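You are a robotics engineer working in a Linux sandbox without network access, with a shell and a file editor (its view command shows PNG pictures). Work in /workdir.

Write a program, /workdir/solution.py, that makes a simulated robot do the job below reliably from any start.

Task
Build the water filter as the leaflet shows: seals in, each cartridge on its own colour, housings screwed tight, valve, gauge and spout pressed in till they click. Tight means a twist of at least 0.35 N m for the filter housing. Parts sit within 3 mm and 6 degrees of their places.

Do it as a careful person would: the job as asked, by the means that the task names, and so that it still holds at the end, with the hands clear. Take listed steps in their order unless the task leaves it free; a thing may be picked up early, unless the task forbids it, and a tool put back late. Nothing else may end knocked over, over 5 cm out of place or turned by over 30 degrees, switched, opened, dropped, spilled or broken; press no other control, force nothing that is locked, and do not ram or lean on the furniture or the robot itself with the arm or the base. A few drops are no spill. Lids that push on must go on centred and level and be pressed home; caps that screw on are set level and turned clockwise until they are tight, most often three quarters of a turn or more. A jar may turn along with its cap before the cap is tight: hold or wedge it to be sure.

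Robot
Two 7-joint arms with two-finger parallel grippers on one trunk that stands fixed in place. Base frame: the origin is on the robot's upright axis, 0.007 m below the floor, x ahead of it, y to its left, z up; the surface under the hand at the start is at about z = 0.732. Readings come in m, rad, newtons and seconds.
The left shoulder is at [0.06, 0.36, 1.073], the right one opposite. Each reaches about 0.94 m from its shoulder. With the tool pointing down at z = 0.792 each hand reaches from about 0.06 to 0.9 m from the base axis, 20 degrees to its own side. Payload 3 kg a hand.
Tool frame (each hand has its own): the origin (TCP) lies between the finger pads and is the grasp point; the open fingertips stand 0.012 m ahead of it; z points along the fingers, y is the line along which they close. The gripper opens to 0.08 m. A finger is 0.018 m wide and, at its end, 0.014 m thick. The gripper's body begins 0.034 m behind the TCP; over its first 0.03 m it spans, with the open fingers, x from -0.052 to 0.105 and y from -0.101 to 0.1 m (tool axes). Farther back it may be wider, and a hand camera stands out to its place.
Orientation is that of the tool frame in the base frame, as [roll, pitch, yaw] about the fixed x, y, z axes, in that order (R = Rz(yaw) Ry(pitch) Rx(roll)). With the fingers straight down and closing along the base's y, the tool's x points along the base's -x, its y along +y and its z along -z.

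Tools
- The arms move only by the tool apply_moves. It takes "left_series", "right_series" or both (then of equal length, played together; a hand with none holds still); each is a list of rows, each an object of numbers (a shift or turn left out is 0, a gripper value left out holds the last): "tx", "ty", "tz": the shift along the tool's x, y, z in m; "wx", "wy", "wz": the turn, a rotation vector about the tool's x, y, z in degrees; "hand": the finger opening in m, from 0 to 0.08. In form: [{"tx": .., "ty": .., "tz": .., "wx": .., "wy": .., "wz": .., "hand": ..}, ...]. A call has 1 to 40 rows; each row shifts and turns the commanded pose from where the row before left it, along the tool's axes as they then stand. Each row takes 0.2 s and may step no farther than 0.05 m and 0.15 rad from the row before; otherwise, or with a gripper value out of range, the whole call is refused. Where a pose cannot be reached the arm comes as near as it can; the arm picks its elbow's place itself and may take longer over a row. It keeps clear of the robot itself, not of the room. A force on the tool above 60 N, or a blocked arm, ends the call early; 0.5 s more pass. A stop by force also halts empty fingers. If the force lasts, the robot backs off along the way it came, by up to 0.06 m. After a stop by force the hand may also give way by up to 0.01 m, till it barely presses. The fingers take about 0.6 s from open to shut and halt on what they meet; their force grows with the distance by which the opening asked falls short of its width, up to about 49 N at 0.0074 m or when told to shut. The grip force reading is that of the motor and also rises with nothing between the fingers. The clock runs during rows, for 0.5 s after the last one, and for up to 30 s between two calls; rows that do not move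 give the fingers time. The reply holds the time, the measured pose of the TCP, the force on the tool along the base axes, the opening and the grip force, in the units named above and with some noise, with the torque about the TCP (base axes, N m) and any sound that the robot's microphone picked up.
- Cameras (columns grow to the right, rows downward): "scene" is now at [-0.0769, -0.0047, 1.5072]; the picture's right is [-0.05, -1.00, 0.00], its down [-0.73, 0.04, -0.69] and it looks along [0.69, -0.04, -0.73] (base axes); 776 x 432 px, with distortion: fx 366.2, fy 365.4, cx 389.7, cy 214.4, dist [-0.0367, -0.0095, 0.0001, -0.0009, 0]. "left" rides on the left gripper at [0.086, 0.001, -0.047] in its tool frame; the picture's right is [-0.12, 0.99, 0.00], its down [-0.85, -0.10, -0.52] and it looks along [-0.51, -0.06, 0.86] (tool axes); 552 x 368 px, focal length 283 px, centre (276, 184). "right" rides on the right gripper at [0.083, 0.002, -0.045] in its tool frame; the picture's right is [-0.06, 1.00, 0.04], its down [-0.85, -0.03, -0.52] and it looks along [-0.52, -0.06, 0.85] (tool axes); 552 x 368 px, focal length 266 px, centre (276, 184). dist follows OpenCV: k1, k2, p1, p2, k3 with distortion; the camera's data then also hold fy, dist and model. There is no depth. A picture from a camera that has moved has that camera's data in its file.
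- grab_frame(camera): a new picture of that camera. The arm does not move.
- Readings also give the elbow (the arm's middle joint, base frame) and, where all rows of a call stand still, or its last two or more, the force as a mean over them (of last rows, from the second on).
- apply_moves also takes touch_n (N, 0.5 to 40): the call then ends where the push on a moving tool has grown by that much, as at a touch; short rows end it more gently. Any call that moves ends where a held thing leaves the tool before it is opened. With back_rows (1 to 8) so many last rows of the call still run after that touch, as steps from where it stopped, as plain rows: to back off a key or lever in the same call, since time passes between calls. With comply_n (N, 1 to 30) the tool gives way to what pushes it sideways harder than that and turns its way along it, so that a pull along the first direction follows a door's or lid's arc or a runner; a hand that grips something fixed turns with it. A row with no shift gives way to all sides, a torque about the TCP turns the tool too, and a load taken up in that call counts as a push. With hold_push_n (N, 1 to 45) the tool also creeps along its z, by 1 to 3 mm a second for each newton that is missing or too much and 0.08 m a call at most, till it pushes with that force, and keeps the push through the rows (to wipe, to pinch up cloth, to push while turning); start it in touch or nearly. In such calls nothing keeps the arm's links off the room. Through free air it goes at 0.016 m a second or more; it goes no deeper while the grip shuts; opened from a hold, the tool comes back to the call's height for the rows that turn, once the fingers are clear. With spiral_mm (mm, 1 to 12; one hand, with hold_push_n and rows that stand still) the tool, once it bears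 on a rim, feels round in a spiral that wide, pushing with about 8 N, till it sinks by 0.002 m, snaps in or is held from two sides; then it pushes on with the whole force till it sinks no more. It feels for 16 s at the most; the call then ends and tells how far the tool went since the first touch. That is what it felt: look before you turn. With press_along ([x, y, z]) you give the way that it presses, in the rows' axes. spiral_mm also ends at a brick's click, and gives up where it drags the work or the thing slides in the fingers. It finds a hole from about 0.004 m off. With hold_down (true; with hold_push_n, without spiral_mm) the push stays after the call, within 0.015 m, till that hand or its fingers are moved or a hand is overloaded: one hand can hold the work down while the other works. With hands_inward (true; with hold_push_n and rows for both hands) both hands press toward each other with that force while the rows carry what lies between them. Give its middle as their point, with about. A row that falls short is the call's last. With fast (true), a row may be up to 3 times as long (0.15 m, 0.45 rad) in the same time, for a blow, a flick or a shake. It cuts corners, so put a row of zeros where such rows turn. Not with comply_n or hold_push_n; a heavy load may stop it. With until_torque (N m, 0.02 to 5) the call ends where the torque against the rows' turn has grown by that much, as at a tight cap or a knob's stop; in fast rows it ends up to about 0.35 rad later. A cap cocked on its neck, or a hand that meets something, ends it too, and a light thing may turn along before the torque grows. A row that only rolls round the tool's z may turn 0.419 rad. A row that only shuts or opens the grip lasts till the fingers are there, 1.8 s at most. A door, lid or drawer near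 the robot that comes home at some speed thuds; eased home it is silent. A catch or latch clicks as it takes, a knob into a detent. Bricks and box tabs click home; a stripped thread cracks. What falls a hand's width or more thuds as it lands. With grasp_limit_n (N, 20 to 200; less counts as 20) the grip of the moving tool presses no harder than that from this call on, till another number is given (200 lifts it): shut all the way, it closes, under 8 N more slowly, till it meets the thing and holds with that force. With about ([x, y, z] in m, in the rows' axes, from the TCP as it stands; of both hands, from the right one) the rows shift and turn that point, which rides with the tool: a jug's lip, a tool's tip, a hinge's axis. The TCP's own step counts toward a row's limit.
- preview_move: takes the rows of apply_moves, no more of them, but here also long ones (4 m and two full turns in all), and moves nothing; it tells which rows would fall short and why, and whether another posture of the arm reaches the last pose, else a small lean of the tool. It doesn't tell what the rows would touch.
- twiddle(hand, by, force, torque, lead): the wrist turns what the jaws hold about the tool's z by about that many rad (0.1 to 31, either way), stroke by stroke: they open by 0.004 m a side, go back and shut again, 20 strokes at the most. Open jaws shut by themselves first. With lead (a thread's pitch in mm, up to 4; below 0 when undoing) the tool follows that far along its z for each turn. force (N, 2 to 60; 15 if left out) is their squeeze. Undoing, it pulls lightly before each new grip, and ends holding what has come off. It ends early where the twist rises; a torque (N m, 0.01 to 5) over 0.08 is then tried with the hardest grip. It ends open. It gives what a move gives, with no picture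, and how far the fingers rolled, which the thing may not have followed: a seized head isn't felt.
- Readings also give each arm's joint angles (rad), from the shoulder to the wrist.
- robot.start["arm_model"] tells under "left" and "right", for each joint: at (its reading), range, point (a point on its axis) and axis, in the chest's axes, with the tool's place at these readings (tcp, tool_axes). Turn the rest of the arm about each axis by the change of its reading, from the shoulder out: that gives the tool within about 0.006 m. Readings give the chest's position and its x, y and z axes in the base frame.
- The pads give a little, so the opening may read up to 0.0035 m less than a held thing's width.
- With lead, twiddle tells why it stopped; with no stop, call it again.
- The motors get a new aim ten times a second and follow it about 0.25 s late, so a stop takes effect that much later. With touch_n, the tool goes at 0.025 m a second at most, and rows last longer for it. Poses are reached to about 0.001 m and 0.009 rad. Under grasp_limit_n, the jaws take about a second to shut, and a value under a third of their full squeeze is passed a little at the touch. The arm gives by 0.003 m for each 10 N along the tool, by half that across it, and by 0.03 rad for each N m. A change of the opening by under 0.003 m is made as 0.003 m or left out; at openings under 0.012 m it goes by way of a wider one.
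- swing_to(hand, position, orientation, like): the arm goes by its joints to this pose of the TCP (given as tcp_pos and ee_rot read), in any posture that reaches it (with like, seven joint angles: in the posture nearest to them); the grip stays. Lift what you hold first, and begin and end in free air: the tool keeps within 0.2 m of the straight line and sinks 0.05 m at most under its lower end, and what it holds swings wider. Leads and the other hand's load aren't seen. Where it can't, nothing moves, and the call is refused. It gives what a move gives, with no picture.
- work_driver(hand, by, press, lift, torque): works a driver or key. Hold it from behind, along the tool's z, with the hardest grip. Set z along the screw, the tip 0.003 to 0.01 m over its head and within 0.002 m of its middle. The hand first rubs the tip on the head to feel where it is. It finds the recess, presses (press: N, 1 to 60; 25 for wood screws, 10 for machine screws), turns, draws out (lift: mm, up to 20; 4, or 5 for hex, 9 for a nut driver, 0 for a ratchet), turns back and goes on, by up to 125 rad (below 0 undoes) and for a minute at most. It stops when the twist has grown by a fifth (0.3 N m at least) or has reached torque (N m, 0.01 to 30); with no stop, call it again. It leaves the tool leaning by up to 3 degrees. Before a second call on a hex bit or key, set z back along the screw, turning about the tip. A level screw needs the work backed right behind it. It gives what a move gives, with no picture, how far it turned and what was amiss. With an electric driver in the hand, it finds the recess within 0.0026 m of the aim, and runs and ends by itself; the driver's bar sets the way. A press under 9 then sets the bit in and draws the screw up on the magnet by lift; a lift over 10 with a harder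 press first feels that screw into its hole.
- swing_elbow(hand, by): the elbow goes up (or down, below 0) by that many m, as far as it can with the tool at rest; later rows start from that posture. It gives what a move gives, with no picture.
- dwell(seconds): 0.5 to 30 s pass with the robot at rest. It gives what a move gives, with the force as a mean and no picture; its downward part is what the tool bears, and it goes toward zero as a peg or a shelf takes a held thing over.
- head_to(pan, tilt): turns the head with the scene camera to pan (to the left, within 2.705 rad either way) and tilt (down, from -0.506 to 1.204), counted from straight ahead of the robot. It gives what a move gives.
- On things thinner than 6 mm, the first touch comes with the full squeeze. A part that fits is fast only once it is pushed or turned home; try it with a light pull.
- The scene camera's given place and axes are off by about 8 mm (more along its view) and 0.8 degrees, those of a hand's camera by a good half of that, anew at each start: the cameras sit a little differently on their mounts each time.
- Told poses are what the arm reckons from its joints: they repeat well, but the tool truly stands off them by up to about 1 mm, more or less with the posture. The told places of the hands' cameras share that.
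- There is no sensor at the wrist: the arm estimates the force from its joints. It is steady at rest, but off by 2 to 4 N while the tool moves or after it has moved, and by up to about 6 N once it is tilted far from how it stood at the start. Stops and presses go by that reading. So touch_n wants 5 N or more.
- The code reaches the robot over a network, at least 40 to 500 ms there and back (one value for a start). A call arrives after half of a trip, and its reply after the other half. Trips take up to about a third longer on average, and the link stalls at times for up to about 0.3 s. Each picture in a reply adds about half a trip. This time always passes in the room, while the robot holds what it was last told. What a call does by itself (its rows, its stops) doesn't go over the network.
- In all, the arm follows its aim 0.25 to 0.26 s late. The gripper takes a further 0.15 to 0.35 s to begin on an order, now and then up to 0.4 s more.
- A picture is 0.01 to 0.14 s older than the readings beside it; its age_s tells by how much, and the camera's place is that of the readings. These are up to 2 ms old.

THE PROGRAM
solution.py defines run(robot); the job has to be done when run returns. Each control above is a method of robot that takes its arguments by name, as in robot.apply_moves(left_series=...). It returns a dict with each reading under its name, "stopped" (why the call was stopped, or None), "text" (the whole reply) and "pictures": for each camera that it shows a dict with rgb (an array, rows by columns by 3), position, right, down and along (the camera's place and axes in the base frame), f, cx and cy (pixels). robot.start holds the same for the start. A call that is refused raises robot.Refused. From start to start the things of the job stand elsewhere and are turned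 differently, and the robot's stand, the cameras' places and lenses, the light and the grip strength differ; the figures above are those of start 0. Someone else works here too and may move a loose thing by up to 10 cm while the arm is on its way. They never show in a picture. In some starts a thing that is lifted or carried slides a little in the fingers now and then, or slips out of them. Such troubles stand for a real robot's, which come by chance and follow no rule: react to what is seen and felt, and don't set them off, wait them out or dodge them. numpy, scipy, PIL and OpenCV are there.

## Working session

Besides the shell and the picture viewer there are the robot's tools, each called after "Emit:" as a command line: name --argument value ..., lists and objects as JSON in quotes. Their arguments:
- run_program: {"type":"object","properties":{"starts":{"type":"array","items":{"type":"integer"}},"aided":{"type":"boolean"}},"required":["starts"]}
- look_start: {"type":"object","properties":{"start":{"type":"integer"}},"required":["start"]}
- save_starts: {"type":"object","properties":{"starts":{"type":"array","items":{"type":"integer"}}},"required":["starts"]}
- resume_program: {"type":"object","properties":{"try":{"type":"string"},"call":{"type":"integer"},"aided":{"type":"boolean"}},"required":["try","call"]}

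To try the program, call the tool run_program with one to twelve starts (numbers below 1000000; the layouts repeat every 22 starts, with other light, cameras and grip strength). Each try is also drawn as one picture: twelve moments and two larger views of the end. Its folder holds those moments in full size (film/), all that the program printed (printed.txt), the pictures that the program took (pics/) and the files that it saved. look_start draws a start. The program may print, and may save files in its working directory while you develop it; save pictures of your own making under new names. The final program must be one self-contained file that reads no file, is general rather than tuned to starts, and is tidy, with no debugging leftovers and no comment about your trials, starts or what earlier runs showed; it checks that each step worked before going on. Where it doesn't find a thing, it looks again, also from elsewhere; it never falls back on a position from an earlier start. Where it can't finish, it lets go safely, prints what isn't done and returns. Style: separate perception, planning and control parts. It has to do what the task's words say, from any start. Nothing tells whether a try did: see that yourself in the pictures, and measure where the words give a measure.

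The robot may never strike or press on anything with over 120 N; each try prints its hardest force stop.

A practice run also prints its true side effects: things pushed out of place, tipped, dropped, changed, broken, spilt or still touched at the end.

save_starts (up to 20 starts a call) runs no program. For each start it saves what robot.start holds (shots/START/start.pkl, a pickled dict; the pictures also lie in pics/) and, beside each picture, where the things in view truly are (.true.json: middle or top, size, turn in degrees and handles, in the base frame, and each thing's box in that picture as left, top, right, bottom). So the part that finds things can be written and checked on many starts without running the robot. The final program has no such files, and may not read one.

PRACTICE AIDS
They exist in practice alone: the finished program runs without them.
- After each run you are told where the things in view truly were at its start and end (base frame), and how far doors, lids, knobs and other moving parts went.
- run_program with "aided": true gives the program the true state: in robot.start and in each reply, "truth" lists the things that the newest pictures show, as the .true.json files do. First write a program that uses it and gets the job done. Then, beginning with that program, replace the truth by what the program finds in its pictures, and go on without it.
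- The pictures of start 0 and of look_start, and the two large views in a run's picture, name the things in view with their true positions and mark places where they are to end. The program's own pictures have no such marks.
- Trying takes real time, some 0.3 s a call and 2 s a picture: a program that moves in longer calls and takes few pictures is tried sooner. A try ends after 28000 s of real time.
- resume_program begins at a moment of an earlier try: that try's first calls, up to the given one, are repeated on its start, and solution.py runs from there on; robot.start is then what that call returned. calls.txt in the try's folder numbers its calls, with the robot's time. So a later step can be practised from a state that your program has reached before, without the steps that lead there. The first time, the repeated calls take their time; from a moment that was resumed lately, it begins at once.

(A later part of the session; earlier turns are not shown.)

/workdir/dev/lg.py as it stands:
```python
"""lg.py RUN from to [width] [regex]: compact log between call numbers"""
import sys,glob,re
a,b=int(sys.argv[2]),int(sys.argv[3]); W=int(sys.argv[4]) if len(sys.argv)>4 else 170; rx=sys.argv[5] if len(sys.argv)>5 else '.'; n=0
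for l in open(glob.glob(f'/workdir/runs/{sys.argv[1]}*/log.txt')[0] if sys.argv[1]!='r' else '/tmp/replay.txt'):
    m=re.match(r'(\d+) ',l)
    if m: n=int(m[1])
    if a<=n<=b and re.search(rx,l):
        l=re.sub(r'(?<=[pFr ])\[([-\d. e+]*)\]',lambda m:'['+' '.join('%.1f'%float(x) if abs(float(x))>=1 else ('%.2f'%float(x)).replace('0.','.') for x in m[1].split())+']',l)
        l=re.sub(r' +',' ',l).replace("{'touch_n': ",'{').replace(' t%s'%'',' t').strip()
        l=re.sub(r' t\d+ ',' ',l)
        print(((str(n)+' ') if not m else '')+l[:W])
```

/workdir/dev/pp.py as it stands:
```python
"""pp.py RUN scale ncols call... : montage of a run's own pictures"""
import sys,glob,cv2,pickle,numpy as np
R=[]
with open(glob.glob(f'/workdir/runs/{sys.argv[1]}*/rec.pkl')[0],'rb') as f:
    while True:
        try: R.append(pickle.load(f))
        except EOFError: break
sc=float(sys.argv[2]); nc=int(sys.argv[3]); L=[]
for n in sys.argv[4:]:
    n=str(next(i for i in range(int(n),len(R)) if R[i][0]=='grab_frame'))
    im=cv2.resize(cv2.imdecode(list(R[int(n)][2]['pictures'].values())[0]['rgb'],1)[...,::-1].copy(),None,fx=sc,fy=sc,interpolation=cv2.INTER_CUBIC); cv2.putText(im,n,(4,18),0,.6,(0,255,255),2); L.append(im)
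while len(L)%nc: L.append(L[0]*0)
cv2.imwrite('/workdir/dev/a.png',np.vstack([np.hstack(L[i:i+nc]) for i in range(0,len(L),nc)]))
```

Emit:
run_program --starts '[101,95,96,104,123,88,90,91]' --aided true

```text
start 101: the program ran to its end; ended at 1756 s after 853 calls; force stops 0; side effects: none; picture: runs/044_start101/film.png
truly, at the start (base frame, m): filter base middle [0.788, -0.051, 0.758], turned 121.0 degrees; red seal middle [0.702, -0.176, 0.749], turned 32.0 degrees; white sediment cartridge middle [0.92, 0.098, 0.783], turned 178.0 degrees; red seal middle [0.658, -0.099, 0.749], turned -119.0 degrees; black carbon cartridge middle [0.944, -0.162, 0.783], turned -109.0 degrees; red seal middle [0.624, -0.02, 0.749], turned -168.0 degrees; orange mineral cartridge middle [0.737, -0.262, 0.783], turned 31.0 degrees; filter housing middle [0.895, 0.183, 0.762], turned 78.0 degrees; filter housing middle [0.695, 0.107, 0.762], turned 120.0 degrees; filter housing middle [0.581, 0.076, 0.797], turned 16.0 degrees; inlet valve middle [0.66, 0.323, 0.741], turned -146.0 degrees; pressure gauge middle [0.763, 0.273, 0.75], turned 47.0 degrees; swan neck spout middle [0.571, 0.248, 0.816], turned 94.0 degrees; leaflet middle [0.541, -0.246, 0.866], turned 106.0 degrees; fittings block middle [0.643, 0.222, 0.744], turned 94.0 degrees; seal rest middle [0.66, -0.098, 0.74], turned 117.0 degrees
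truly, at the end (base frame, m): filter base middle [0.693, 0.048, 0.758], turned -67.0 degrees; white sediment cartridge middle [0.68, 0.136, 0.811], turned -23.0 degrees; red seal middle [0.714, 0.057, 0.763], turned -45.0 degrees; black carbon cartridge middle [0.714, 0.056, 0.811], turned 174.0 degrees; orange mineral cartridge middle [0.747, -0.022, 0.811], turned -119.0 degrees; filter housing middle [0.747, -0.022, 0.829], turned 155.0 degrees; filter housing middle [0.713, 0.057, 0.829], turned 171.0 degrees; filter housing middle [0.68, 0.136, 0.829], turned 162.0 degrees; inlet valve middle [0.605, 0.144, 0.788], turned -63.0 degrees; pressure gauge middle [0.636, 0.071, 0.783], turned -67.0 degrees; swan neck spout middle [0.708, -0.1, 0.839], turned -67.0 degrees
389 housing at the orange spigot: no housing can be seen
853 The water filter is built.
853 real 3695 cpu 742 mem 665

start 95: the program ran to its end; ended at 2201 s after 997 calls; force stops 0; side effects: none; picture: runs/044_start95/film.png
truly, at the start (base frame, m): filter base middle [0.706, -0.169, 0.754], turned 78.0 degrees; red seal middle [0.571, -0.272, 0.745], turned -2.0 degrees; white sediment cartridge middle [0.459, -0.43, 0.779], turned 79.0 degrees; red seal middle [0.571, -0.187, 0.745], turned -172.0 degrees; black carbon cartridge middle [0.811, -0.204, 0.779], turned 144.0 degrees; red seal middle [0.569, -0.102, 0.745], turned -11.0 degrees; orange mineral cartridge middle [0.578, -0.355, 0.779], turned -11.0 degrees; filter housing middle [0.851, -0.067, 0.757], turned 9.0 degrees; filter housing middle [0.634, 0.302, 0.757], turned 99.0 degrees; filter housing middle [0.385, 0.172, 0.757], turned -78.0 degrees; inlet valve middle [0.741, 0.107, 0.737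], turned -93.0 degrees; pressure gauge middle [0.824, 0.087, 0.742], turned -59.0 degrees; swan neck spout middle [0.499, 0.153, 0.812], turned 108.0 degrees; seal rest middle [0.569, -0.191, 0.736], turned 91.0 degrees; fittings block middle [0.575, 0.146, 0.74], turned 108.0 degrees; leaflet middle [0.396, -0.145, 0.862], turned 93.0 degrees
truly, at the end (base frame, m): filter base middle [0.704, -0.166, 0.754], turned 77.0 degrees; white sediment cartridge middle [0.663, -0.245, 0.807], turned -89.0 degrees; black carbon cartridge middle [0.683, -0.16, 0.807], turned 157.0 degrees; orange mineral cartridge middle [0.702, -0.077, 0.807], turned 20.0 degrees; filter housing middle [0.664, -0.245, 0.825], turned -172.0 degrees; filter housing middle [0.702, -0.077, 0.825], turned -45.0 degrees; filter housing middle [0.683, -0.161, 0.825], turned 10.0 degrees; inlet valve middle [0.72, -0.295, 0.784], turned 77.0 degrees; pressure gauge middle [0.781, -0.002, 0.751], turned 72.0 degrees; swan neck spout middle [0.779, -0.036, 0.836], turned 77.0 degrees; leaflet middle [0.4, -0.718, 0.862], turned 95.0 degrees
228 housing at the black spigot: the housing met something on its way down
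614 gauge: the gauge slipped out of the fingers
716 gauge: no gauge can be taken as it lies
769 gauge: no gauge can be taken as it lies
815 gauge: no gauge can be taken as it lies
858 gauge: no gauge can be taken as it lies
905 gauge: no gauge can be taken as it lies
950 gauge: no gauge can be taken as it lies
994 gauge: no gauge can be taken as it lies
994 Stopped: the gauge could not be fitted.
997 Not done: gauge, spout.
997 real 4571 cpu 1455 mem 672

start 96: the program ran to its end; ended at 1708 s after 868 calls; force stops 0; side effects: none; picture: runs/044_start96/film.png
truly, at the start (base frame, m): filter base middle [0.721, -0.171, 0.756], turned 88.0 degrees; red seal middle [0.615, -0.236, 0.747], turned -155.0 degrees; white sediment cartridge middle [0.875, -0.104, 0.781], turned -63.0 degrees; red seal middle [0.582, -0.152, 0.747], turned -7.0 degrees; black carbon cartridge middle [0.928, -0.347, 0.781], turned 39.0 degrees; red seal middle [0.557, -0.063, 0.747], turned 177.0 degrees; orange mineral cartridge middle [0.586, -0.333, 0.781], turned 5.0 degrees; filter housing middle [0.786, 0.037, 0.759], turned 97.0 degrees; filter housing middle [0.688, 0.281, 0.759], turned -58.0 degrees; filter housing middle [0.42, 0.146, 0.759], turned -94.0 degrees; inlet valve middle [0.636, 0.069, 0.739], turned -77.0 degrees; pressure gauge middle [0.503, 0.24, 0.744], turned -105.0 degrees; swan neck spout middle [0.577, 0.154, 0.814], turned 102.0 degrees; turmeric cup middle [0.575, -0.428, 0.748], turned 14.0 degrees; leaflet middle [0.42, -0.178, 0.864], turned 95.0 degrees; fittings block middle [0.651, 0.138, 0.742], turned 102.0 degrees
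truly, at the end (base frame, m): filter base middle [0.719, -0.169, 0.756], turned 87.0 degrees; red seal middle [0.701, -0.082, 0.761], turned 167.0 degrees; white sediment cartridge middle [0.693, -0.254, 0.809], turned 114.0 degrees; black carbon cartridge middle [0.697, -0.168, 0.809], turned -179.0 degrees; orange mineral cartridge middle [0.702, -0.082, 0.809], turned 38.0 degrees; filter housing middle [0.693, -0.254, 0.827], turned -177.0 degrees; filter housing middle [0.702, -0.082, 0.827], turned -31.0 degrees; filter housing middle [0.697, -0.168, 0.827], turned 104.0 degrees; inlet valve middle [0.756, -0.294, 0.786], turned 87.0 degrees; pressure gauge middle [0.761, -0.214, 0.781], turned 87.0 degrees; swan neck spout middle [0.771, -0.029, 0.837], turned 87.0 degrees; leaflet middle [0.425, -0.701, 0.864], turned 89.0 degrees
104 seal at the white spigot: the seal has slid too far in the fingers
868 The water filter is built.
868 real 2981 cpu 295 mem 666

start 104: the program ran to its end; ended at 3105 s after 1365 calls; force stops 0; side effects: none; picture: runs/044_start104/film.png
truly, at the start (base frame, m): filter base middle [0.785, -0.293, 0.743], turned 3.0 degrees; red seal middle [0.606, -0.341, 0.734], turned 6.0 degrees; white sediment cartridge middle [0.802, -0.424, 0.768], turned -172.0 degrees; red seal middle [0.581, -0.269, 0.734], turned -129.0 degrees; black carbon cartridge middle [0.518, -0.342, 0.768], turned -94.0 degrees; red seal middle [0.553, -0.184, 0.734], turned 37.0 degrees; orange mineral cartridge middle [0.666, -0.406, 0.768], turned -137.0 degrees; filter housing middle [0.844, 0.033, 0.746], turned -136.0 degrees; filter housing middle [0.693, -0.025, 0.746], turned 40.0 degrees; filter housing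 middle [0.313, 0.122, 0.746], turned 171.0 degrees; inlet valve middle [0.738, 0.211, 0.725], turned -111.0 degrees; pressure gauge middle [0.687, -0.154, 0.731], turned -163.0 degrees; swan neck spout middle [0.515, 0.112, 0.8], turned 108.0 degrees; fittings block middle [0.591, 0.104, 0.729], turned 108.0 degrees; leaflet middle [0.353, -0.193, 0.85], turned 92.0 degrees; seal rest middle [0.579, -0.264, 0.725], turned 110.0 degrees
truly, at the end (base frame, m): filter base middle [0.76, -0.235, 0.743], turned 46.0 degrees; white sediment cartridge middle [0.684, -0.283, 0.796], turned -156.0 degrees; black carbon cartridge middle [0.744, -0.22, 0.796], turned -92.0 degrees; orange mineral cartridge middle [0.803, -0.157, 0.796], turned 108.0 degrees; filter housing middle [0.803, -0.158, 0.814], turned -85.0 degrees; filter housing middle [0.684, -0.282, 0.814], turned 148.0 degrees; filter housing middle [0.744, -0.22, 0.814], turned 175.0 degrees; inlet valve middle [0.707, -0.354, 0.772], turned 47.0 degrees; pressure gauge middle [0.638, -0.15, 0.74], turned -49.0 degrees; swan neck spout middle [0.891, -0.163, 0.825], turned 45.0 degrees; leaflet middle [0.371, -0.743, 0.85], turned 92.0 degrees
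58 seal at the black spigot: the fingers met something on their way to the base
332 orange cartridge: the orange cartridge slipped out of the fingers
376 orange cartridge: the orange cartridge slipped out of the fingers
424 orange cartridge: the orange cartridge slipped out of the fingers
807 valve: the valve is not where it was
967 gauge: the gauge slipped out of the fingers
1064 gauge: no gauge can be taken as it lies
1111 gauge: no gauge can be taken as it lies
1161 gauge: no gauge can be taken as it lies
1212 gauge: no gauge can be taken as it lies
1261 gauge: no gauge can be taken as it lies
1315 gauge: no gauge can be taken as it lies
1363 gauge: no gauge can be taken as it lies
1363 Stopped: the gauge could not be fitted.
1365 Not done: gauge, spout.
1365 real 5645 cpu 1801 mem 731

start 123: the program ran to its end; ended at 3030 s after 1372 calls; force stops 0; side effects: none; picture: runs/044_start123/film.png
truly, at the start (base frame, m): filter base middle [0.788, -0.051, 0.758], turned 121.0 degrees; red seal middle [0.702, -0.176, 0.749], turned 32.0 degrees; white sediment cartridge middle [0.92, 0.098, 0.783], turned 178.0 degrees; red seal middle [0.658, -0.099, 0.749], turned -119.0 degrees; black carbon cartridge middle [0.944, -0.162, 0.783], turned -109.0 degrees; red seal middle [0.624, -0.02, 0.749], turned -168.0 degrees; orange mineral cartridge middle [0.737, -0.262, 0.783], turned 31.0 degrees; filter housing middle [0.895, 0.183, 0.762], turned 78.0 degrees; filter housing middle [0.695, 0.107, 0.762], turned 120.0 degrees; filter housing middle [0.581, 0.076, 0.797], turned 16.0 degrees; inlet valve middle [0.661, 0.325, 0.741], turned -142.0 degrees; pressure gauge middle [0.761, 0.276, 0.75], turned 108.0 degrees; swan neck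 spout middle [0.571, 0.248, 0.816], turned 94.0 degrees; fittings block middle [0.643, 0.222, 0.744], turned 94.0 degrees; leaflet middle [0.541, -0.246, 0.866], turned 106.0 degrees; seal rest middle [0.66, -0.098, 0.74], turned 117.0 degrees
truly, at the end (base frame, m): filter base middle [0.713, 0.041, 0.758], turned -37.0 degrees; red seal middle [0.727, 0.058, 0.763], turned 9.0 degrees; white sediment cartridge middle [0.658, 0.11, 0.811], turned 17.0 degrees; red seal middle [0.658, 0.11, 0.763], turned -58.0 degrees; black carbon cartridge middle [0.727, 0.058, 0.811], turned -172.0 degrees; orange mineral cartridge middle [0.796, 0.006, 0.811], turned -111.0 degrees; filter housing middle [0.795, 0.006, 0.829], turned -51.0 degrees; filter housing middle [0.727, 0.058, 0.829], turned -166.0 degrees; filter housing middle [0.659, 0.11, 0.829], turned 172.0 degrees; inlet valve middle [0.589, 0.08, 0.788], turned -39.0 degrees; pressure gauge middle [0.652, 0.032, 0.783], turned -38.0 degrees; swan neck spout middle [0.571, 0.248, 0.816], turned 94.0 degrees
424 housing at the orange spigot: the housing slipped out of the fingers
488 housing at the orange spigot: the housing is not where it was
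938 spout: the spout is not where it was
1025 spout: no spout can be seen
1090 spout: the spout is not where it was
1151 spout: no spout can be taken as it lies
1208 spout: no spout can be taken as it lies
1257 spout: no spout can be taken as it lies
1313 spout: no spout can be taken as it lies
1371 spout: no spout can be taken as it lies
1371 Stopped: the spout could not be fitted.
1372 Not done: spout.
1372 real 5081 cpu 1117 mem 671

start 88: the program ran to its end; ended at 1471 s after 708 calls; force stops 0; side effects: none; picture: runs/044_start88/film.png
truly, at the start (base frame, m): filter base middle [0.551, 0.109, 0.757], turned 156.0 degrees; red seal middle [0.815, 0.125, 0.748], turned 16.0 degrees; white sediment cartridge middle [0.809, 0.287, 0.782], turned -25.0 degrees; red seal middle [0.828, 0.041, 0.748], turned -172.0 degrees; black carbon cartridge middle [0.565, 0.253, 0.782], turned -127.0 degrees; red seal middle [0.839, -0.046, 0.748], turned 169.0 degrees; orange mineral cartridge middle [0.701, 0.247, 0.782], turned 111.0 degrees; filter housing middle [0.576, -0.221, 0.761], turned -19.0 degrees; filter housing middle [0.695, -0.127, 0.761], turned 43.0 degrees; filter housing middle [0.781, -0.416, 0.761], turned 54.0 degrees; inlet valve middle [0.681, -0.31, 0.74], turned -132.0 degrees; pressure gauge middle [0.502, -0.085, 0.749], turned -135.0 degrees; swan neck spout middle [0.788, -0.295, 0.815], turned -107.0 degrees; fittings block middle [0.729, -0.245, 0.743], turned -107.0 degrees; cardamom cup middle [0.647, 0.375, 0.749], turned 15.0 degrees; seal rest middle [0.828, 0.043, 0.739], turned -85.0 degrees
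truly, at the end (base frame, m): filter base middle [0.549, 0.106, 0.757], turned 155.0 degrees; red seal middle [0.54, 0.086, 0.762], turned -72.0 degrees; white sediment cartridge middle [0.618, 0.051, 0.81], turned -49.0 degrees; black carbon cartridge middle [0.54, 0.087, 0.81], turned -146.0 degrees; red seal middle [0.463, 0.122, 0.762], turned -87.0 degrees; orange mineral cartridge middle [0.462, 0.122, 0.81], turned -124.0 degrees; filter housing middle [0.462, 0.122, 0.828], turned 106.0 degrees; filter housing middle [0.618, 0.051, 0.828], turned -154.0 degrees; filter housing middle [0.54, 0.086, 0.828], turned 161.0 degrees; inlet valve middle [0.679, 0.095, 0.787], turned 154.0 degrees; pressure gauge middle [0.607, 0.129, 0.782], turned 155.0 degrees; swan neck spout middle [0.438, 0.206, 0.838], turned 155.0 degrees
708 The water filter is built.
708 real 2763 cpu 225 mem 662

start 90: the program ran to its end; ended at 1901 s after 846 calls; force stops 0; side effects: none; picture: runs/044_start90/film.png
truly, at the start (base frame, m): filter base middle [0.569, 0.208, 0.759], turned -119.0 degrees; red seal middle [0.791, 0.283, 0.75], turned 154.0 degrees; white sediment cartridge middle [0.55, 0.43, 0.784], turned -177.0 degrees; red seal middle [0.766, 0.195, 0.75], turned -4.0 degrees; black carbon cartridge middle [0.724, 0.386, 0.784], turned -147.0 degrees; red seal middle [0.747, 0.113, 0.75], turned -21.0 degrees; orange mineral cartridge middle [0.809, 0.368, 0.784], turned -50.0 degrees; filter housing middle [0.48, 0.008, 0.762], turned -79.0 degrees; filter housing middle [0.544, -0.178, 0.762], turned 3.0 degrees; filter housing middle [0.758, -0.184, 0.762], turned 58.0 degrees; inlet valve middle [0.751, -0.061, 0.744],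 turned 68.0 degrees; pressure gauge middle [0.744, 0.008, 0.751], turned -131.0 degrees; swan neck spout middle [0.825, -0.148, 0.817], turned -97.0 degrees; fittings block middle [0.759, -0.109, 0.745], turned -97.0 degrees; cardamom cup middle [0.636, 0.513, 0.751], turned 12.0 degrees
truly, at the end (base frame, m): filter base middle [0.568, 0.207, 0.759], turned -120.0 degrees; red seal middle [0.545, 0.121, 0.764], turned 46.0 degrees; white sediment cartridge middle [0.63, 0.271, 0.812], turned 157.0 degrees; red seal middle [0.588, 0.196, 0.764], turned -70.0 degrees; black carbon cartridge middle [0.587, 0.196, 0.812], turned -161.0 degrees; red seal middle [0.629, 0.271, 0.764], turned -85.0 degrees; orange mineral cartridge middle [0.544, 0.121, 0.812], turned -77.0 degrees; filter housing middle [0.587, 0.196, 0.83], turned -145.0 degrees; filter housing middle [0.629, 0.271, 0.83], turned -51.0 degrees; filter housing middle [0.544, 0.121, 0.83], turned -154.0 degrees; inlet valve middle [0.59, 0.335, 0.789], turned -122.0 degrees; pressure gauge middle [0.551, 0.266, 0.784], turned -119.0 degrees; swan neck spout middle [0.459, 0.105, 0.84], turned -120.0 degrees
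449 valve: the spout is not where it was
544 valve: no valve can be taken as it lies
594 valve: the valve slipped out of the fingers
846 The water filter is built.
846 real 3876 cpu 912 mem 665

start 91: the program ran to its end; ended at 1874 s after 805 calls; force stops 1, the hardest at 60 N; side effects: none; picture: runs/044_start91/film.png
truly, at the start (base frame, m): filter base middle [0.525, -0.204, 0.757], turned 174.0 degrees; red seal middle [0.806, -0.085, 0.748], turned -17.0 degrees; white sediment cartridge middle [0.71, 0.026, 0.782], turned -141.0 degrees; red seal middle [0.78, -0.167, 0.748], turned -17.0 degrees; black carbon cartridge middle [0.85, -0.011, 0.782], turned 67.0 degrees; red seal middle [0.755, -0.249, 0.748], turned -17.0 degrees; orange mineral cartridge middle [0.607, -0.323, 0.782], turned -133.0 degrees; filter housing middle [0.64, -0.001, 0.796], turned 147.0 degrees; filter housing middle [0.797, -0.525, 0.76], turned -29.0 degrees; filter housing middle [0.725, -0.386, 0.76], turned -130.0 degrees; inlet valve middle [0.61, -0.56, 0.74], turned -89.0 degrees; pressure gauge middle [0.448, -0.366, 0.749], turned -89.0 degrees; swan neck spout middle [0.694, -0.532, 0.815], turned -113.0 degrees; cardamom cup middle [0.708, 0.108, 0.749], turned -34.0 degrees; fittings block middle [0.641, -0.477, 0.743], turned -113.0 degrees; dried ginger cup middle [0.609, 0.294, 0.749], turned 131.0 degrees
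truly, at the end (base frame, m): filter base middle [0.522, -0.206, 0.757], turned 174.0 degrees; red seal middle [0.519, -0.227, 0.762], turned 176.0 degrees; white sediment cartridge middle [0.605, -0.237, 0.81], turned -112.0 degrees; red seal middle [0.434, -0.218, 0.762], turned 109.0 degrees; black carbon cartridge middle [0.519, -0.227, 0.81], turned -143.0 degrees; orange mineral cartridge middle [0.434, -0.219, 0.81], turned -69.0 degrees; filter housing middle [0.434, -0.218, 0.828], turned 109.0 degrees; filter housing middle [0.519, -0.228, 0.828], turned -171.0 degrees; filter housing middle [0.605, -0.237, 0.828], turned -137.0 degrees; inlet valve middle [0.648, -0.175, 0.786], turned 174.0 degrees; pressure gauge middle [0.569, -0.167, 0.782], turned 174.0 degrees; swan neck spout middle [0.384, -0.147, 0.838], turned 175.0 degrees
207 white cartridge: the white cartridge slipped out of the fingers
315 housing at the black spigot: the housing slipped out of the fingers
805 The water filter is built.
805 real 3092 cpu 300 mem 665
```

```bash
cd /workdir && cp -r src data/src_044; R='PRINT|=====|in_seat|relocate|pick|left the|heard|stroke'; python dev/lg.py 044_start95 570 830 190 "$R"; echo; python dev/lg.py 044_start104 920 1170 190 "$R"; echo; python dev/lg.py 044_start123 920 1215 190 "$R|found (spout|block)|refresh"
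```

```text
581 stroke -0.04 of -0.04 right tilt 54 w18 cost 0.8
593 r rows1 p[721.5 -288.9 793.5] F[-4.9 -1.0 23.9] T[-0.07 -0.28 -0.24] w16.7 ['heard: snap']
600 ===== gauge
608 relocate gauge moved [.27 -.76 .00] 0.1deg TE [-.17 .75 -.15] yaw -59.0 tilt 65
608 pick ['left tilt 54 w34 cost 0.4', 'left tilt 54 w34 cost 6.9']
614 l rows5 p[821.9 97.7 817.5] F[-.70 -.60 1.5] T[-0.07 -0.13 -0.08] w1.5 ['heard: thud', 'stopped in row 5 (left hand): the held thing left the tool; the commanded pose is now the measured
614 PRINT gauge: the gauge slipped out of the fingers
615 l rows2 p[820.9 99.5 824.1] F[-1.0 -1.4 -.20] T[-0.12 -0.24 -0.21] w0.0 ['stopped in row 1 (left hand): the held thing left the tool; the commanded pose is now the measured one']
654 in_seat 0.07 [-42.5 -45.1 28.5] r[-2.6 -.81 .05] TE [91.3 254.9 -28.2] yaw 72.0 tilt 180
654 ===== gauge
662 relocate gauge moved [.05 .13 .00] 0.0deg TE [.14 .75 .25] yaw 72.0 tilt 180
662 pick [None, None]
668 relocate spout moved [-.80 .40 .00] 0.1deg TE [.69 .55 .11] yaw 108.0 tilt 3
668 pick ['right tilt 0 w9 cost 0.5', None]
710 relocate gauge moved [-.13 .24 .00] 0.0deg TE [.27 .52 .25] yaw 72.0 tilt 180
710 pick [None, None]
716 PRINT gauge: no gauge can be taken as it lies
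755 in_seat 0.08 [-42.9 -43.9 28.9] r[.92 -.72 .00] TE [73.1 227.3 -28.6] yaw 68.0 tilt 180
755 ===== gauge
763 relocate gauge moved [-.03 .49 .00] 0.0deg TE [.58 .45 .25] yaw 68.0 tilt 180
763 pick [None, None]
769 PRINT gauge: no gauge can be taken as it lies
807 in_seat 0.08 [-43.4 -44.3 28.1] r[.02 -.13 .00] TE [43.2 216.6 -27.9] yaw 72.0 tilt 180
807 ===== gauge
815 relocate gauge moved [-.26 .91 .00] 0.0deg TE [.37 -.32 .25] yaw 72.0 tilt 180
815 pick [None, None]
815 PRINT gauge: no gauge can be taken as it lies

924 r rows1 p[706.7 -355.4 783.3] F[-3.9 -1.1 12.7] T[ 0.12 -0.37 0.17] w32.5 ['heard: snap']
931 ===== gauge
939 relocate gauge moved [.11 .35 .00] 0.4deg TE [-1.3 .85 -.54] yaw 161.0 tilt 65
939 pick ['right tilt 90 w18 cost 1.1', 'right tilt 90 w18 cost 6.6']
959 relocate gauge moved [-.87 -.31 .00] 3.6deg TE [-1.4 1.1 -1.5] yaw 56.0 tilt 65
959 pick ['right tilt 20 w34 cost 1.0', None]
967 r swing p[662.4 -57.0 863.3] F[1.4 -3.7 .20] T[ 0.22 -0.27 0.15] w0.0 ['heard: thud', 'stopped (right hand): the held thing left the tool; the commanded pose is now the measured one'] q[
967 PRINT gauge: the gauge slipped out of the fingers
1002 in_seat 0.08 [-41.4 -43.7 28.8] r[.79 -4.5 .32] TE [-84.7 187.2 -28.9] yaw -46.0 tilt 180
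1008 relocate gauge moved [-.00 .17 .00] 0.0deg TE [-.66 .49 -.15] yaw -46.0 tilt 180
1008 ===== gauge
1014 relocate gauge moved [.48 .11 .00] 0.0deg TE [-1.1 .38 -.15] yaw -46.0 tilt 180
1014 pick [None, None]
1022 relocate spout moved [-1.8 .56 .00] 0.9deg TE [1.5 .48 -1.3] yaw 108.0 tilt 3
1022 pick ['right tilt 30 w9 cost 0.9', None]
1059 relocate gauge moved [-.33 -.20 .00] 0.0deg TE [-.81 .58 -.15] yaw -46.0 tilt 180
1059 pick [None, None]
1064 PRINT gauge: no gauge can be taken as it lies
1100 in_seat 0.06 [-41.8 -44.0 30.2] r[-1.1 -4.0 -.01] TE [-70.6 175.1 -30.3] yaw -53.0 tilt 180
1100 ===== gauge
1106 relocate gauge moved [.35 .08 .00] 0.0deg TE [-.44 .42 -.15] yaw -53.0 tilt 180
1106 pick [None, None]
1111 PRINT gauge: no gauge can be taken as it lies
1150 in_seat 0.03 [-41.4 -42.7 26.8] r[4.1 -6.2 -.13] TE [-51.5 192.2 -26.8] yaw -53.0 tilt 180
1150 ===== gauge
1156 relocate gauge moved [.36 -.44 .00] 0.0deg TE [-.33 1.2 -.15] yaw -53.0 tilt 180
1156 pick [None, None]
1161 PRINT gauge: no gauge can be taken as it lies

923 r rows1 p[653.0 32.7 798.5] F[-.90 -2.0 15.6] T[0. 0.08 0.1 ] w33.1 ['heard: snap']
930 refresh base moved [.09 -.18 .00] 0.0deg sup 0.80 like 0.77 TE [-.66 .46 -.05] yaw -37.0 tilt 0
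930 refresh gauge moved [.09 -.07 .24] 0.4deg sup 0.80 like 0.86 [-43.0 -44.0 28.2] r[-.24 -.27 .01] TE [-.79 .31 -.79] yaw -38.0 tilt 0
930 ===== spout
938 found spout 0.09 [568.0 251.3 815.5]
938 found spout 0.13 [717.0 149.5 762.7]
938 relocate spout moved [.00 .00 .00] 0.0deg TE [1.3 1.1 -.81] yaw 94.0 tilt 3
938 PRINT spout: the spout is not where it was
976 found block 0.53 [642.0 222.1 741.3]
976 found block 0.53 [642.0 222.1 741.3]
976 found spout 0.14 [571.7 251.0 815.5]
976 in_seat 0.02 [115.9 -42.6 27.2] r[1.3 .16 91.4] TE [-225.6 290.4 -23.4] yaw 94.0 tilt 3
983 found spout 0.08 [570.4 252.0 815.5]
983 found spout 0.06 [575.2 129.9 763.6]
983 relocate spout moved [.00 .00 .00] 0.0deg TE [-.71 -.64 -.69] yaw 94.0 tilt 3
983 found spout 0.09 [595.2 17.0 762.7]
989 found spout 0.05 [593.3 145.8 762.7]
989 relocate spout moved [.00 .00 .00] 0.0deg TE [.46 -3.5 75.3] yaw 94.0 tilt 3
998 found spout 0.14 [582.8 -103.3 752.2]
998 relocate spout moved [.00 .00 .00] 0.0deg TE [-25.2 228.6 75.3] yaw 94.0 tilt 3
1007 found spout 0.01 [905.4 -358.2 740.7]
1007 found spout 0.05 [888.2 -434.0 740.7]
1007 found spout 0.05 [769.1 -455.1 752.2]
1007 relocate spout moved [.00 .00 .00] 0.0deg TE [-352.1 608.6 75.3] yaw 94.0 tilt 3
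1013 found spout 0.00 [966.2 -451.1 740.7]
1013 found spout 0.06 [778.9 -396.9 740.7]
1013 found spout 0.07 [804.5 -469.4 762.7]
1013 relocate spout moved [.00 .00 .00] 0.0deg TE [-391.1 698.6 75.3] yaw 94.0 tilt 3
1025 found spout 0.11 [431.8 -462.3 740.7]
1025 found spout 0.10 [466.0 -445.9 752.2]
1025 relocate spout moved [.00 .00 .00] 0.0deg TE [122.0 653.6 75.3] yaw 94.0 tilt 3
1025 ===== spout
1025 PRINT spout: no spout can be seen
1061 found block 0.57 [643.2 222.1 741.3]
1061 found block 0.57 [643.2 222.1 741.3]
1061 found spout 0.15 [570.7 250.4 815.5]
1061 in_seat 0.02 [116.6 -41.6 28.0] r[.69 -1.6 -2.6] TE [-228.7 328.5 -24.5] yaw 94.0 tilt 3
1068 found spout 0.10 [570.5 251.8 815.5]
1068 found spout 0.05 [569.0 121.8 763.6]
1068 relocate spout moved [.00 .00 .00] 0.0deg TE [.10 -.05 -.66] yaw 94.0 tilt 3
1068 found spout 0.01 [544.0 95.3 740.7]
1068 found spout 0.08 [651.6 127.9 762.7]
1075 found spout 0.05 [642.1 200.7 762.7]
1075 relocate spout moved [.00 .00 .00] 0.0deg TE [.46 -3.5 75.3] yaw 94.0 tilt 3
1082 found spout 0.05 [588.4 136.4 762.7]
1082 relocate spout moved [-43.4 -100.4 21.8] 62.1deg TE [-39.7 220.2 53.9] yaw 94.0 tilt 3
1082 ===== spout
1090 found spout 0.07 [619.9 18.1 762.5]
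1090 found spout 0.02 [553.2 28.5 740.7]
1090 found spout 0.08 [714.0 -81.6 762.7]
1090 relocate spout moved [.00 .00 .00] 0.0deg TE [-39.7 220.2 53.9] yaw 94.0 tilt 3
1090 PRINT spout: the spout is not where it was
1128 found block 0.55 [642.7 222.0 741.3]
1128 found block 0.55 [642.7 222.0 741.3]
1128 found spout 0.11 [571.2 251.9 815.5]
1128 in_seat 0.02 [116.6 -41.6 26.1] r[1.1 -.61 91.2] TE [-225.6 290.3 -22.4] yaw 94.0 tilt 3
1135 found spout 0.10 [569.8 249.6 815.5]
1135 found spout 0.05 [573.5 133.8 762.7]
1135 relocate spout moved [.00 .00 .00] 0.0deg TE [-.38 -1.6 -.72] yaw 94.0 tilt 3
1135 found spout 0.13 [575.6 -103.4 752.2]
1141 found spout 0.10 [638.6 -106.9 740.7]
1141 found spout 0.15 [568.5 -102.7 752.2]
1141 relocate spout moved [-50.8 -132.4 21.5] 79.2deg TE [11.3 353.4 52.9] yaw 94.0 tilt 3
1141 ===== spout
1151 found spout 0.11 [557.6 -107.7 762.2]
1151 found spout 0.19 [647.9 -146.5 740.7]
1151 found spout 0.26 [582.7 -118.0 752.2]
1151 relocate spout moved [51.1 -92.3 -2.2] 175.9deg TE [-39.5 443.5 56.1] yaw 94.0 tilt 3
1151 pick [None, None]
1151 PRINT spout: no spout can be taken as it lies
1187 found block 0.47 [640.7 222.3 741.3]
1187 found block 0.47 [640.7 222.3 741.3]
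1187 found spout 0.13 [603.0 -196.0 759.9]
1187 found spout 0.16 [571.0 249.7 815.5]
1187 in_seat 0.02 [116.3 -42.7 27.7] r[.51 .19 91.1] TE [-225.6 290.0 -23.6] yaw 94.0 tilt 3
1194 found spout 0.08 [575.2 251.4 815.5]
1194 found spout 0.06 [575.6 130.4 763.6]
1194 relocate spout moved [.00 .00 .00] 0.0deg TE [.16 .62 -.68] yaw 94.0 tilt 3
1194 found spout 0.14 [647.8 -148.2 740.7]
1194 found spout 0.29 [584.9 -140.4 753.2]
1202 found spout 0.17 [655.0 -175.7 740.7]
1202 found spout 0.35 [626.2 -290.6 753.2]
1202 relocate spout moved [2.4 -40.2 12.1] 168.7deg TE [-41.7 483.8 64.2] yaw 94.0 tilt 3
1202 ===== spout
1208 found spout 0.38 [609.3 -232.0 752.7]
1208 found spout 0.24 [692.9 -312.6 740.7]
1208 found spout 0.36 [620.0 -269.4 753.2]
1208 relocate spout moved [-1.6 5.4 .00] 0.1deg TE [-40.1 478.4 64.2] yaw 94.0 tilt 3
1208 pick [None, None]
1208 PRINT spout: no spout can be taken as it lies
```

```bash
cd /workdir && sed -n 1,206p src/h_search.py; python dev/lg.py 044_start123 930 938 100 'pic'; python dev/lg.py 044_start123 976 983 100 'pic'
```

```text
PROBES = 32
COCKED = [np.eye(4), *pose(axes=rotation(8 * DEG * heading(circle(8))))]
UNLIKELY, DOUBTFUL, LIKELY, CERTAIN = 0.05, 0.14, 0.28, 0.5


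def score_of(pair):
    return pair[0]


class Grid:
    """Square cells over a part of the table."""

    def __init__(self, low, high, step):
        self.low, self.step = np.array(low[:2]), step
        self.shape = tuple(int(count) + 1 for count in (np.array(high[:2]) - self.low) / step)

    def cells(self, points):
        cells = np.clip(np.round((points[..., :2] - self.low) / self.step), 0, np.array(self.shape) - 1).astype(int)
        return cells[..., 0], cells[..., 1]

    def points(self, height):
        x, y = np.indices(self.shape) * self.step + self.low[:, None, None]
        return np.stack([x, y, np.full(self.shape, height)], -1)


def leaflet_probes():
    """Points on both sides of the foot and of the two flanks of a leaflet's board."""
    along, up = np.linspace(-0.19, 0.19, 16)[:, None] * EX, np.linspace(0.023, 0.207, 9)[:, None] * EZ
    return [("paper", 2.0, apply(BOARD, along + 0.023 * EZ), apply(BOARD, along) - 0.018 * EY)] + [
        ("paper", 1.0, apply(BOARD, up + side * 0.195 * EX), apply(BOARD, up + side * 0.225 * EX)) for side in (-1, 1)]


@cache
def probes(kind, rest):
    """For each colour of a resting thing: its weight, points within it and points just beside it."""
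    if kind is LEAFLET:
        return leaflet_probes()
    frame, half = kind.rests[rest], kind.reach + 3 * kind.grain
    cells, solids = Grid((-half, -half), (half, half), kind.grain / 3).points(0), Thing(kind, frame).looks
    tops, feet = (np.array([side - side * solid.first_hit(apply(inverse(frame), cells + side * EZ), -side * frame[2, :3])
                            for solid in solids]) for side in (1, -1))
    uppermost = np.where(np.isfinite(tops.max(0)), tops.argmax(0), -1)
    groups = []
    for colour in sorted({solid.colour for solid in solids}):
        patch = np.isin(uppermost, [index for index, solid in enumerate(solids) if solid.colour == colour])
        depth = ndimage.distance_transform_edt(patch)
        if depth.max() < 2:
            continue
        distance, nearest = ndimage.distance_transform_edt(~patch, return_indices=True)
        sets = []
        for zone in (depth >= min(depth.max(), 2), (distance >= 3) & (distance <= 5)):
            chosen = np.random.default_rng(0).permutation(np.argwhere(zone))[:PROBES].T
            owners = tuple(nearest[:, chosen[0], chosen[1]])
            top, foot = (heights[(uppermost[owners], *owners)] for heights in (tops, feet))
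            shares = np.resize((0.95, 0.5, 0.95, 0.25), len(top))
            sets.append(cells[tuple(chosen)] + (foot + shares * (top - foot))[:, None] * EZ)
        groups.append((colour, patch.sum() ** 0.25, *sets))
    return groups


class Search:
    """Looks over a part of the table for resting things, by the colours that all views agree on."""

    def __init__(self, views, world, low, high):
        self.views, self.world, self.low, self.high = views, world, low, high
        self.scenes = [view.scene(world.things) for view in views]

    def layers(self, grid, colour, height, alone=False):
        """For each view, how much it shows a colour at each cell of a level grid and whether it shows the cell at all.

        Nothing shows before a known thing that may look the same.
        """
        points = grid.points(height).astype(np.float32)
        distinct = ~np.isin(COLOURS, ("paper", colour, "white" if colour in ("table", "paper", "metal") else ""))
        distinct[COLOURS.index("table")] = True
        for view, (depths, behind) in zip(self.views, self.scenes):
            flat = view.flattened(np.dstack([view.colours[colour], depths * distinct[behind]]), grid, height)
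            ahead = points @ view.pose[:3, 2].astype(np.float32) - np.float32(place(view.pose) @ view.pose[:3, 2])
            yield flat[..., 0], flat[..., 1] > np.maximum(ahead - 0.006, 8 if alone else 0.01)

    def agreement(self, grid, colour, height):
        values, seen = map(np.array, zip(*self.layers(grid, colour, height)))
        count = seen.sum(0, dtype=np.float32)
        if colour == "table":
            value = (values * seen).max(0) * ramp(count, -0.5, min(len(self.views), 2))
        else:
            value = np.exp((np.log(values + 0.08) * seen).sum(0) / np.maximum(count, 1)) - 0.08
        trust = count / (count + 0.7)
        return np.dstack([value * trust, trust])

    def candidates(self, kind, rests):
        """The likeliest poses of a kind, among the given ways in which it may rest."""
        grid, found = Grid(self.low, self.high, kind.grain), []
        rim, (lines, columns) = int(1.5 * kind.reach / grid.step) + 5, grid.shape

        @cache
        def layer(colour, level):
            return np.pad(self.agreement(grid, colour, self.world.table + 2 * grid.step * level), ((rim,), (rim,), (0,)))

        def mean(colour, points, yaw, unseen):
            total = np.zeros(grid.shape + (2,), np.float32)
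            for line, column, level in np.round(points @ about(EZ, yaw).T / grid.step / (1, 1, 2) + (rim, rim, 0)).astype(int):
                total += layer(colour, level)[line:line + lines, column:column + columns]
            return (total[..., 0] + unseen * 0.15 * len(points)) / (total[..., 1] + 0.15 * len(points))

        on_top = ramp(mean("table", 1.4 * kind.reach * heading(circle(PROBES)), 0, 0), *((0, 0.25) if kind is LEAFLET else (0.2, 0.65)))
        for index in rests:
            rest = kind.rests[index]
            yaws = circle(1 if kind.round and abs(rest[2, 2]) > 0.99 else min(int(3 * kind.reach / grid.step), 72))
            groups = probes(kind, index)
            scores = np.array([sum(weight * np.log(np.maximum(mean(colour, inner, yaw, 0) - mean(colour, outer, yaw, 0.3), 0) + 0.1)
                                   for colour, weight, inner, outer in groups) for yaw in yaws], np.float32)
            scores = (np.exp(scores / sum(group[1] for group in groups)) - 0.1) * on_top
            apart = int(0.6 * kind.reach / grid.step) | 1
            tops = ndimage.maximum_filter(scores, (len(yaws) // 4 | 1, apart, apart), mode=("wrap", "nearest", "nearest"))
            peaks = np.argwhere((scores == tops) & (scores > 0.06))
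            for rank, peak in enumerate(sorted(map(tuple, peaks), key=lambda peak: -scores[peak])[:20]):
                frame = flat_pose(*(grid.low + grid.step * np.array(peak[1:])), self.world.table, yaws[peak[0]]) @ rest
                found.append((scores[peak] / (3 + rank + 2 * index), scores[peak], Thing(kind, frame)))
        return [guess[1:] for guess in sorted(found, key=score_of, reverse=True)]

    def sift(self, guesses):
        """Of the first guesses those that stand clear of the known things, each slid into place, the best first."""
        known = self.world.things
        free = itertools.islice((guess for guess in guesses if not any(map(guess[1].overlaps, known))), 20)
        found = [(score if thing.kind is LEAFLET else score ** 0.5 * slide(thing, self.views, known, thing.kind.reach / 20, (8, 8, 0)),
                  thing) for score, thing in free]
        return sorted(found, key=score_of, reverse=True)

    def best(self, guesses, **doubt):
        """Fits the first guesses, and gives the best with its credit."""
        known, best = self.world.things, (0.0, 0.0, None)
        for score, thing in guesses[:5]:
            reach = min(0.2 * thing.kind.reach, 0.025)
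            for share in (1, 0.5):
                fit_resting(thing, self.views, known, share * reach, shift=1.5 * reach / MM, **doubt)
            if not any(map(thing.overlaps, known)):
                trust = credit(thing, self.views, known)
                best = max(best, (trust * np.sqrt(score), trust, thing), key=score_of)
            if best[1] > CERTAIN:
                break
        return best[1:]

    def find(self, kind):
        """The best supported resting thing of a kind that is not known yet, with its credit."""
        result = self.best(self.sift(self.candidates(kind, range(min(kind.usual, len(kind.rests))))))
        if result[0] < LIKELY and len(kind.rests) > kind.usual:
            trust, thing = self.best(self.sift(self.candidates(kind, range(kind.usual, len(kind.rests)))))
            result = max(result, (0.6 * trust, thing), key=score_of)
        return result

    def in_block(self):
        """The spout as it stands in its block, with its credit, which counts double since chrome shows faintly."""
        frames = [frame for block in self.world.all_of(BLOCK) for frame in block.pose @ SPOUT_IN_BLOCK]
        trust, spout = self.best([(1, Thing(SPOUT, frame)) for frame in frames], tilt=3)
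        return 2 * trust, spout

    def patches(self, kind, count):
        """The points in space round which the views agree best on a kind's most telling colour."""
        grid, balls = Grid(self.low, self.high, 3 * MM), kind.mark.balls()
        size = (balls[:, :3].std(0).max() + balls[:, 3].mean() / 2) / grid.step
        volume = np.dstack([self.agreement(grid, kind.mark.colour, self.world.table + level * grid.step)[..., 0] for level in range(34)])
        volume = ndimage.gaussian_filter(volume ** 2, size, mode="constant") - ndimage.gaussian_filter(volume ** 2, 2 * size)
        peaks = np.argwhere((volume == ndimage.maximum_filter(volume, 9)) & (volume > 0.1 * volume.max()))
        return [(*grid.low, self.world.table) + grid.step * peak for peak in peaks[np.argsort(-volume[tuple(peaks.T)])[:count]]]

    def settle(self, things):
        """Fits guesses that may lie any way, and gives the best with its credit."""
        known, found = self.world.things, [(0.0, None)]
        for thing in things:
            for share in (0.2, 0.1):
                fit([Unknown(thing, 5, 20)], self.views, known, share * thing.kind.reach)
            if thing.kind.lowest(thing.pose) > self.world.table - 3 * MM and not any(map(thing.overlaps, known)):
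                found.append((credit(thing, self.views, known), thing))
        return max(found, key=score_of)

    def scattered(self, kind):
        """Guesses at a thing that lies any way round the patches of its colour, each slid into place, the best first."""
        turns, guesses = pose(axes=Rotation.random(200 if kind.round else 600, random_state=0).as_matrix()), []
        if len(kind.solids) == 1:
            turns = turns[turns[:, 2, 2] > 0]
        for point, turn in itertools.product(self.patches(kind, 2), turns):
            thing = Thing(kind, pose(point) @ turn @ pose(-kind.mark.balls()[:, :3].mean(0)))
            if -8 * MM < kind.lowest(thing.pose) - self.world.table < COLLAR_TOP + 8 * MM:
                guesses.append((slide(thing, self.views, self.world.things, kind.reach / 14, (2, 2, 2)), thing))
        return sorted(guesses, key=score_of, reverse=True)

    def tumbled(self, kind):
        """The best supported thing of a kind in any pose, lying on or leaning against something, with its credit."""
        guesses = self.sift(self.candidates(kind, range(kind.usual, len(kind.rests)))) if kind is SPOUT else self.scattered(kind)
        trust, best = self.settle(thing for _, thing in guesses[:20])
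        shakes = pose(kind.middle, rotation(np.random.default_rng(0).normal(0, (0.15, 0.15, 0.6), (12, 3)))) @ pose(-kind.middle)
        return max((trust, best), self.settle(Thing(kind, best.pose @ shake) for shake in shakes if best), key=score_of)

    def in_seat(self, seat):
        """The part that best fits the views in a seat, at any depth, turned any way or cocked, with its credit."""
        known, kind, found = self.world.things, seat.kind, []
        heights = spread((seat.loose - seat.home) / 2, 5 * MM) + (seat.loose + seat.home) / 2
        for height, turn in itertools.product(heights, COCKED if kind is HOUSING else turned(EZ, circle(1 if kind.round else 12))):
            part = Thing(kind, seat.frame(self.world.base, height) @ turn)
            fit([on_table(part, 1.5, 20, 6, 8)], self.views, known)
            found.append((credit(part, self.views, known) * (kind is SEAL or seat.holds(self.world.base, part, 2)), part))
        return max(found, key=score_of)

930 pic right
934 pic left
936 pic left
938 pic left
976 pic right
979 pic left
981 pic left
983 pic left
```

```bash
cd /workdir && for r in 043_start101 044_start95 044_start104 044_start90; do echo $r; python dev/lg.py $r 1 2000 100 'found (block|spout)|relocate spout' | grep -A1 -E 'found block' | grep spout | tr '\n' ';' ; echo; done; for r in runs/04[2-4]*; do echo -n "$r "; python dev/lg.py $(basename $r) 1 2000 100 'found spout|relocate spout' | grep -B2 -m1 relocate | grep found | awk '{printf "%s:%s ", $1,$4}'; echo; done
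```

```text
043_start101
26 found spout 0.26 [570.5 251.5 812.7];50 found spout 0.29 [571.2 251.4 815.4];432 found spout 0.19 [571.1 252.1 815.4];
044_start95
28 found spout 0.28 [499.6 155.4 811.2];50 found spout 0.28 [498.6 155.3 810.7];273 found spout 0.17 [493.8 151.4 810.7];654 found spout 0.21 [498.3 154.2 810.7];
044_start104
28 found spout 0.24 [515.5 118.0 804.9];53 found spout 0.29 [513.4 114.3 800.1];88 found spout 0.22 [510.7 114.2 800.1];369 found spout 0.21 [513.6 112.7 800.1];411 found spout 0.26 [514.8 113.5 800.1];460 found spout 0.28 [513.5 112.2 800.1];844 found spout 0.28 [514.5 113.3 800.1];1002 found spout 0.29 [514.5 113.2 800.1];
044_start90
27 found spout 0.14 [826.4 -146.1 813.2];48 found spout 0.16 [822.3 -145.7 816.1];488 found spout 0.18 [824.3 -150.9 816.1];
runs/042_start72 51:0.32 623:0.39 
runs/042_start78 154:0.15 671:0.15 
runs/042_start79 
runs/042_start81 525:0.22 540:0.26 
runs/042_start82 52:0.34 709:0.27 
runs/042_start83 
runs/042_start85 
runs/042_start87 50:0.14 574:0.15 
runs/043_start101 432:0.19 549:0.26 
runs/043_start105 424:0.42 689:0.35 
runs/043_start106 50:0.24 603:0.30 
runs/043_start107 590:0.18 744:0.19 
runs/043_start108 578:0.20 720:0.16 
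runs/043_start89 47:0.21 638:0.19 
runs/043_start92 282:0.30 704:0.33 
runs/043_start97 50:0.22 719:0.26 
runs/044_start101 427:0.23 590:0.19 
runs/044_start104 1002:0.29 1022:0.29 
runs/044_start123 938:0.09 938:0.13 
runs/044_start88 46:0.23 646:0.30 
runs/044_start90 449:0.03 449:0.07 
runs/044_start91 353:0.15 753:0.13 
runs/044_start95 654:0.22 668:0.28 
runs/044_start96 150:0.28 806:0.26 
```

```bash
cd /workdir && python dev/lg.py 044_start90 440 449 100 'pic|found'; python dev/pp.py 044_start123 1 3 934 936 938 979 981 983; cp dev/a.png dev/b.png; python dev/pp.py 044_start90 1 3 $(python dev/lg.py 044_start90 440 449 100 'pic' | awk '{print $1}' | tail -3)
```

```text
441 pic right
443 pic right
443 found valve 0.58 [750.4 -62.6 743.4]
443 found valve 0.57 [750.4 -62.6 743.4]
443 pick [None, None]
445 pic right
447 pic right
449 pic right
449 found spout 0.09 [824.8 -152.6 816.1]
449 found spout 0.03 [800.1 -109.8 741.3]
449 found spout 0.07 [868.4 -84.9 763.3]
```

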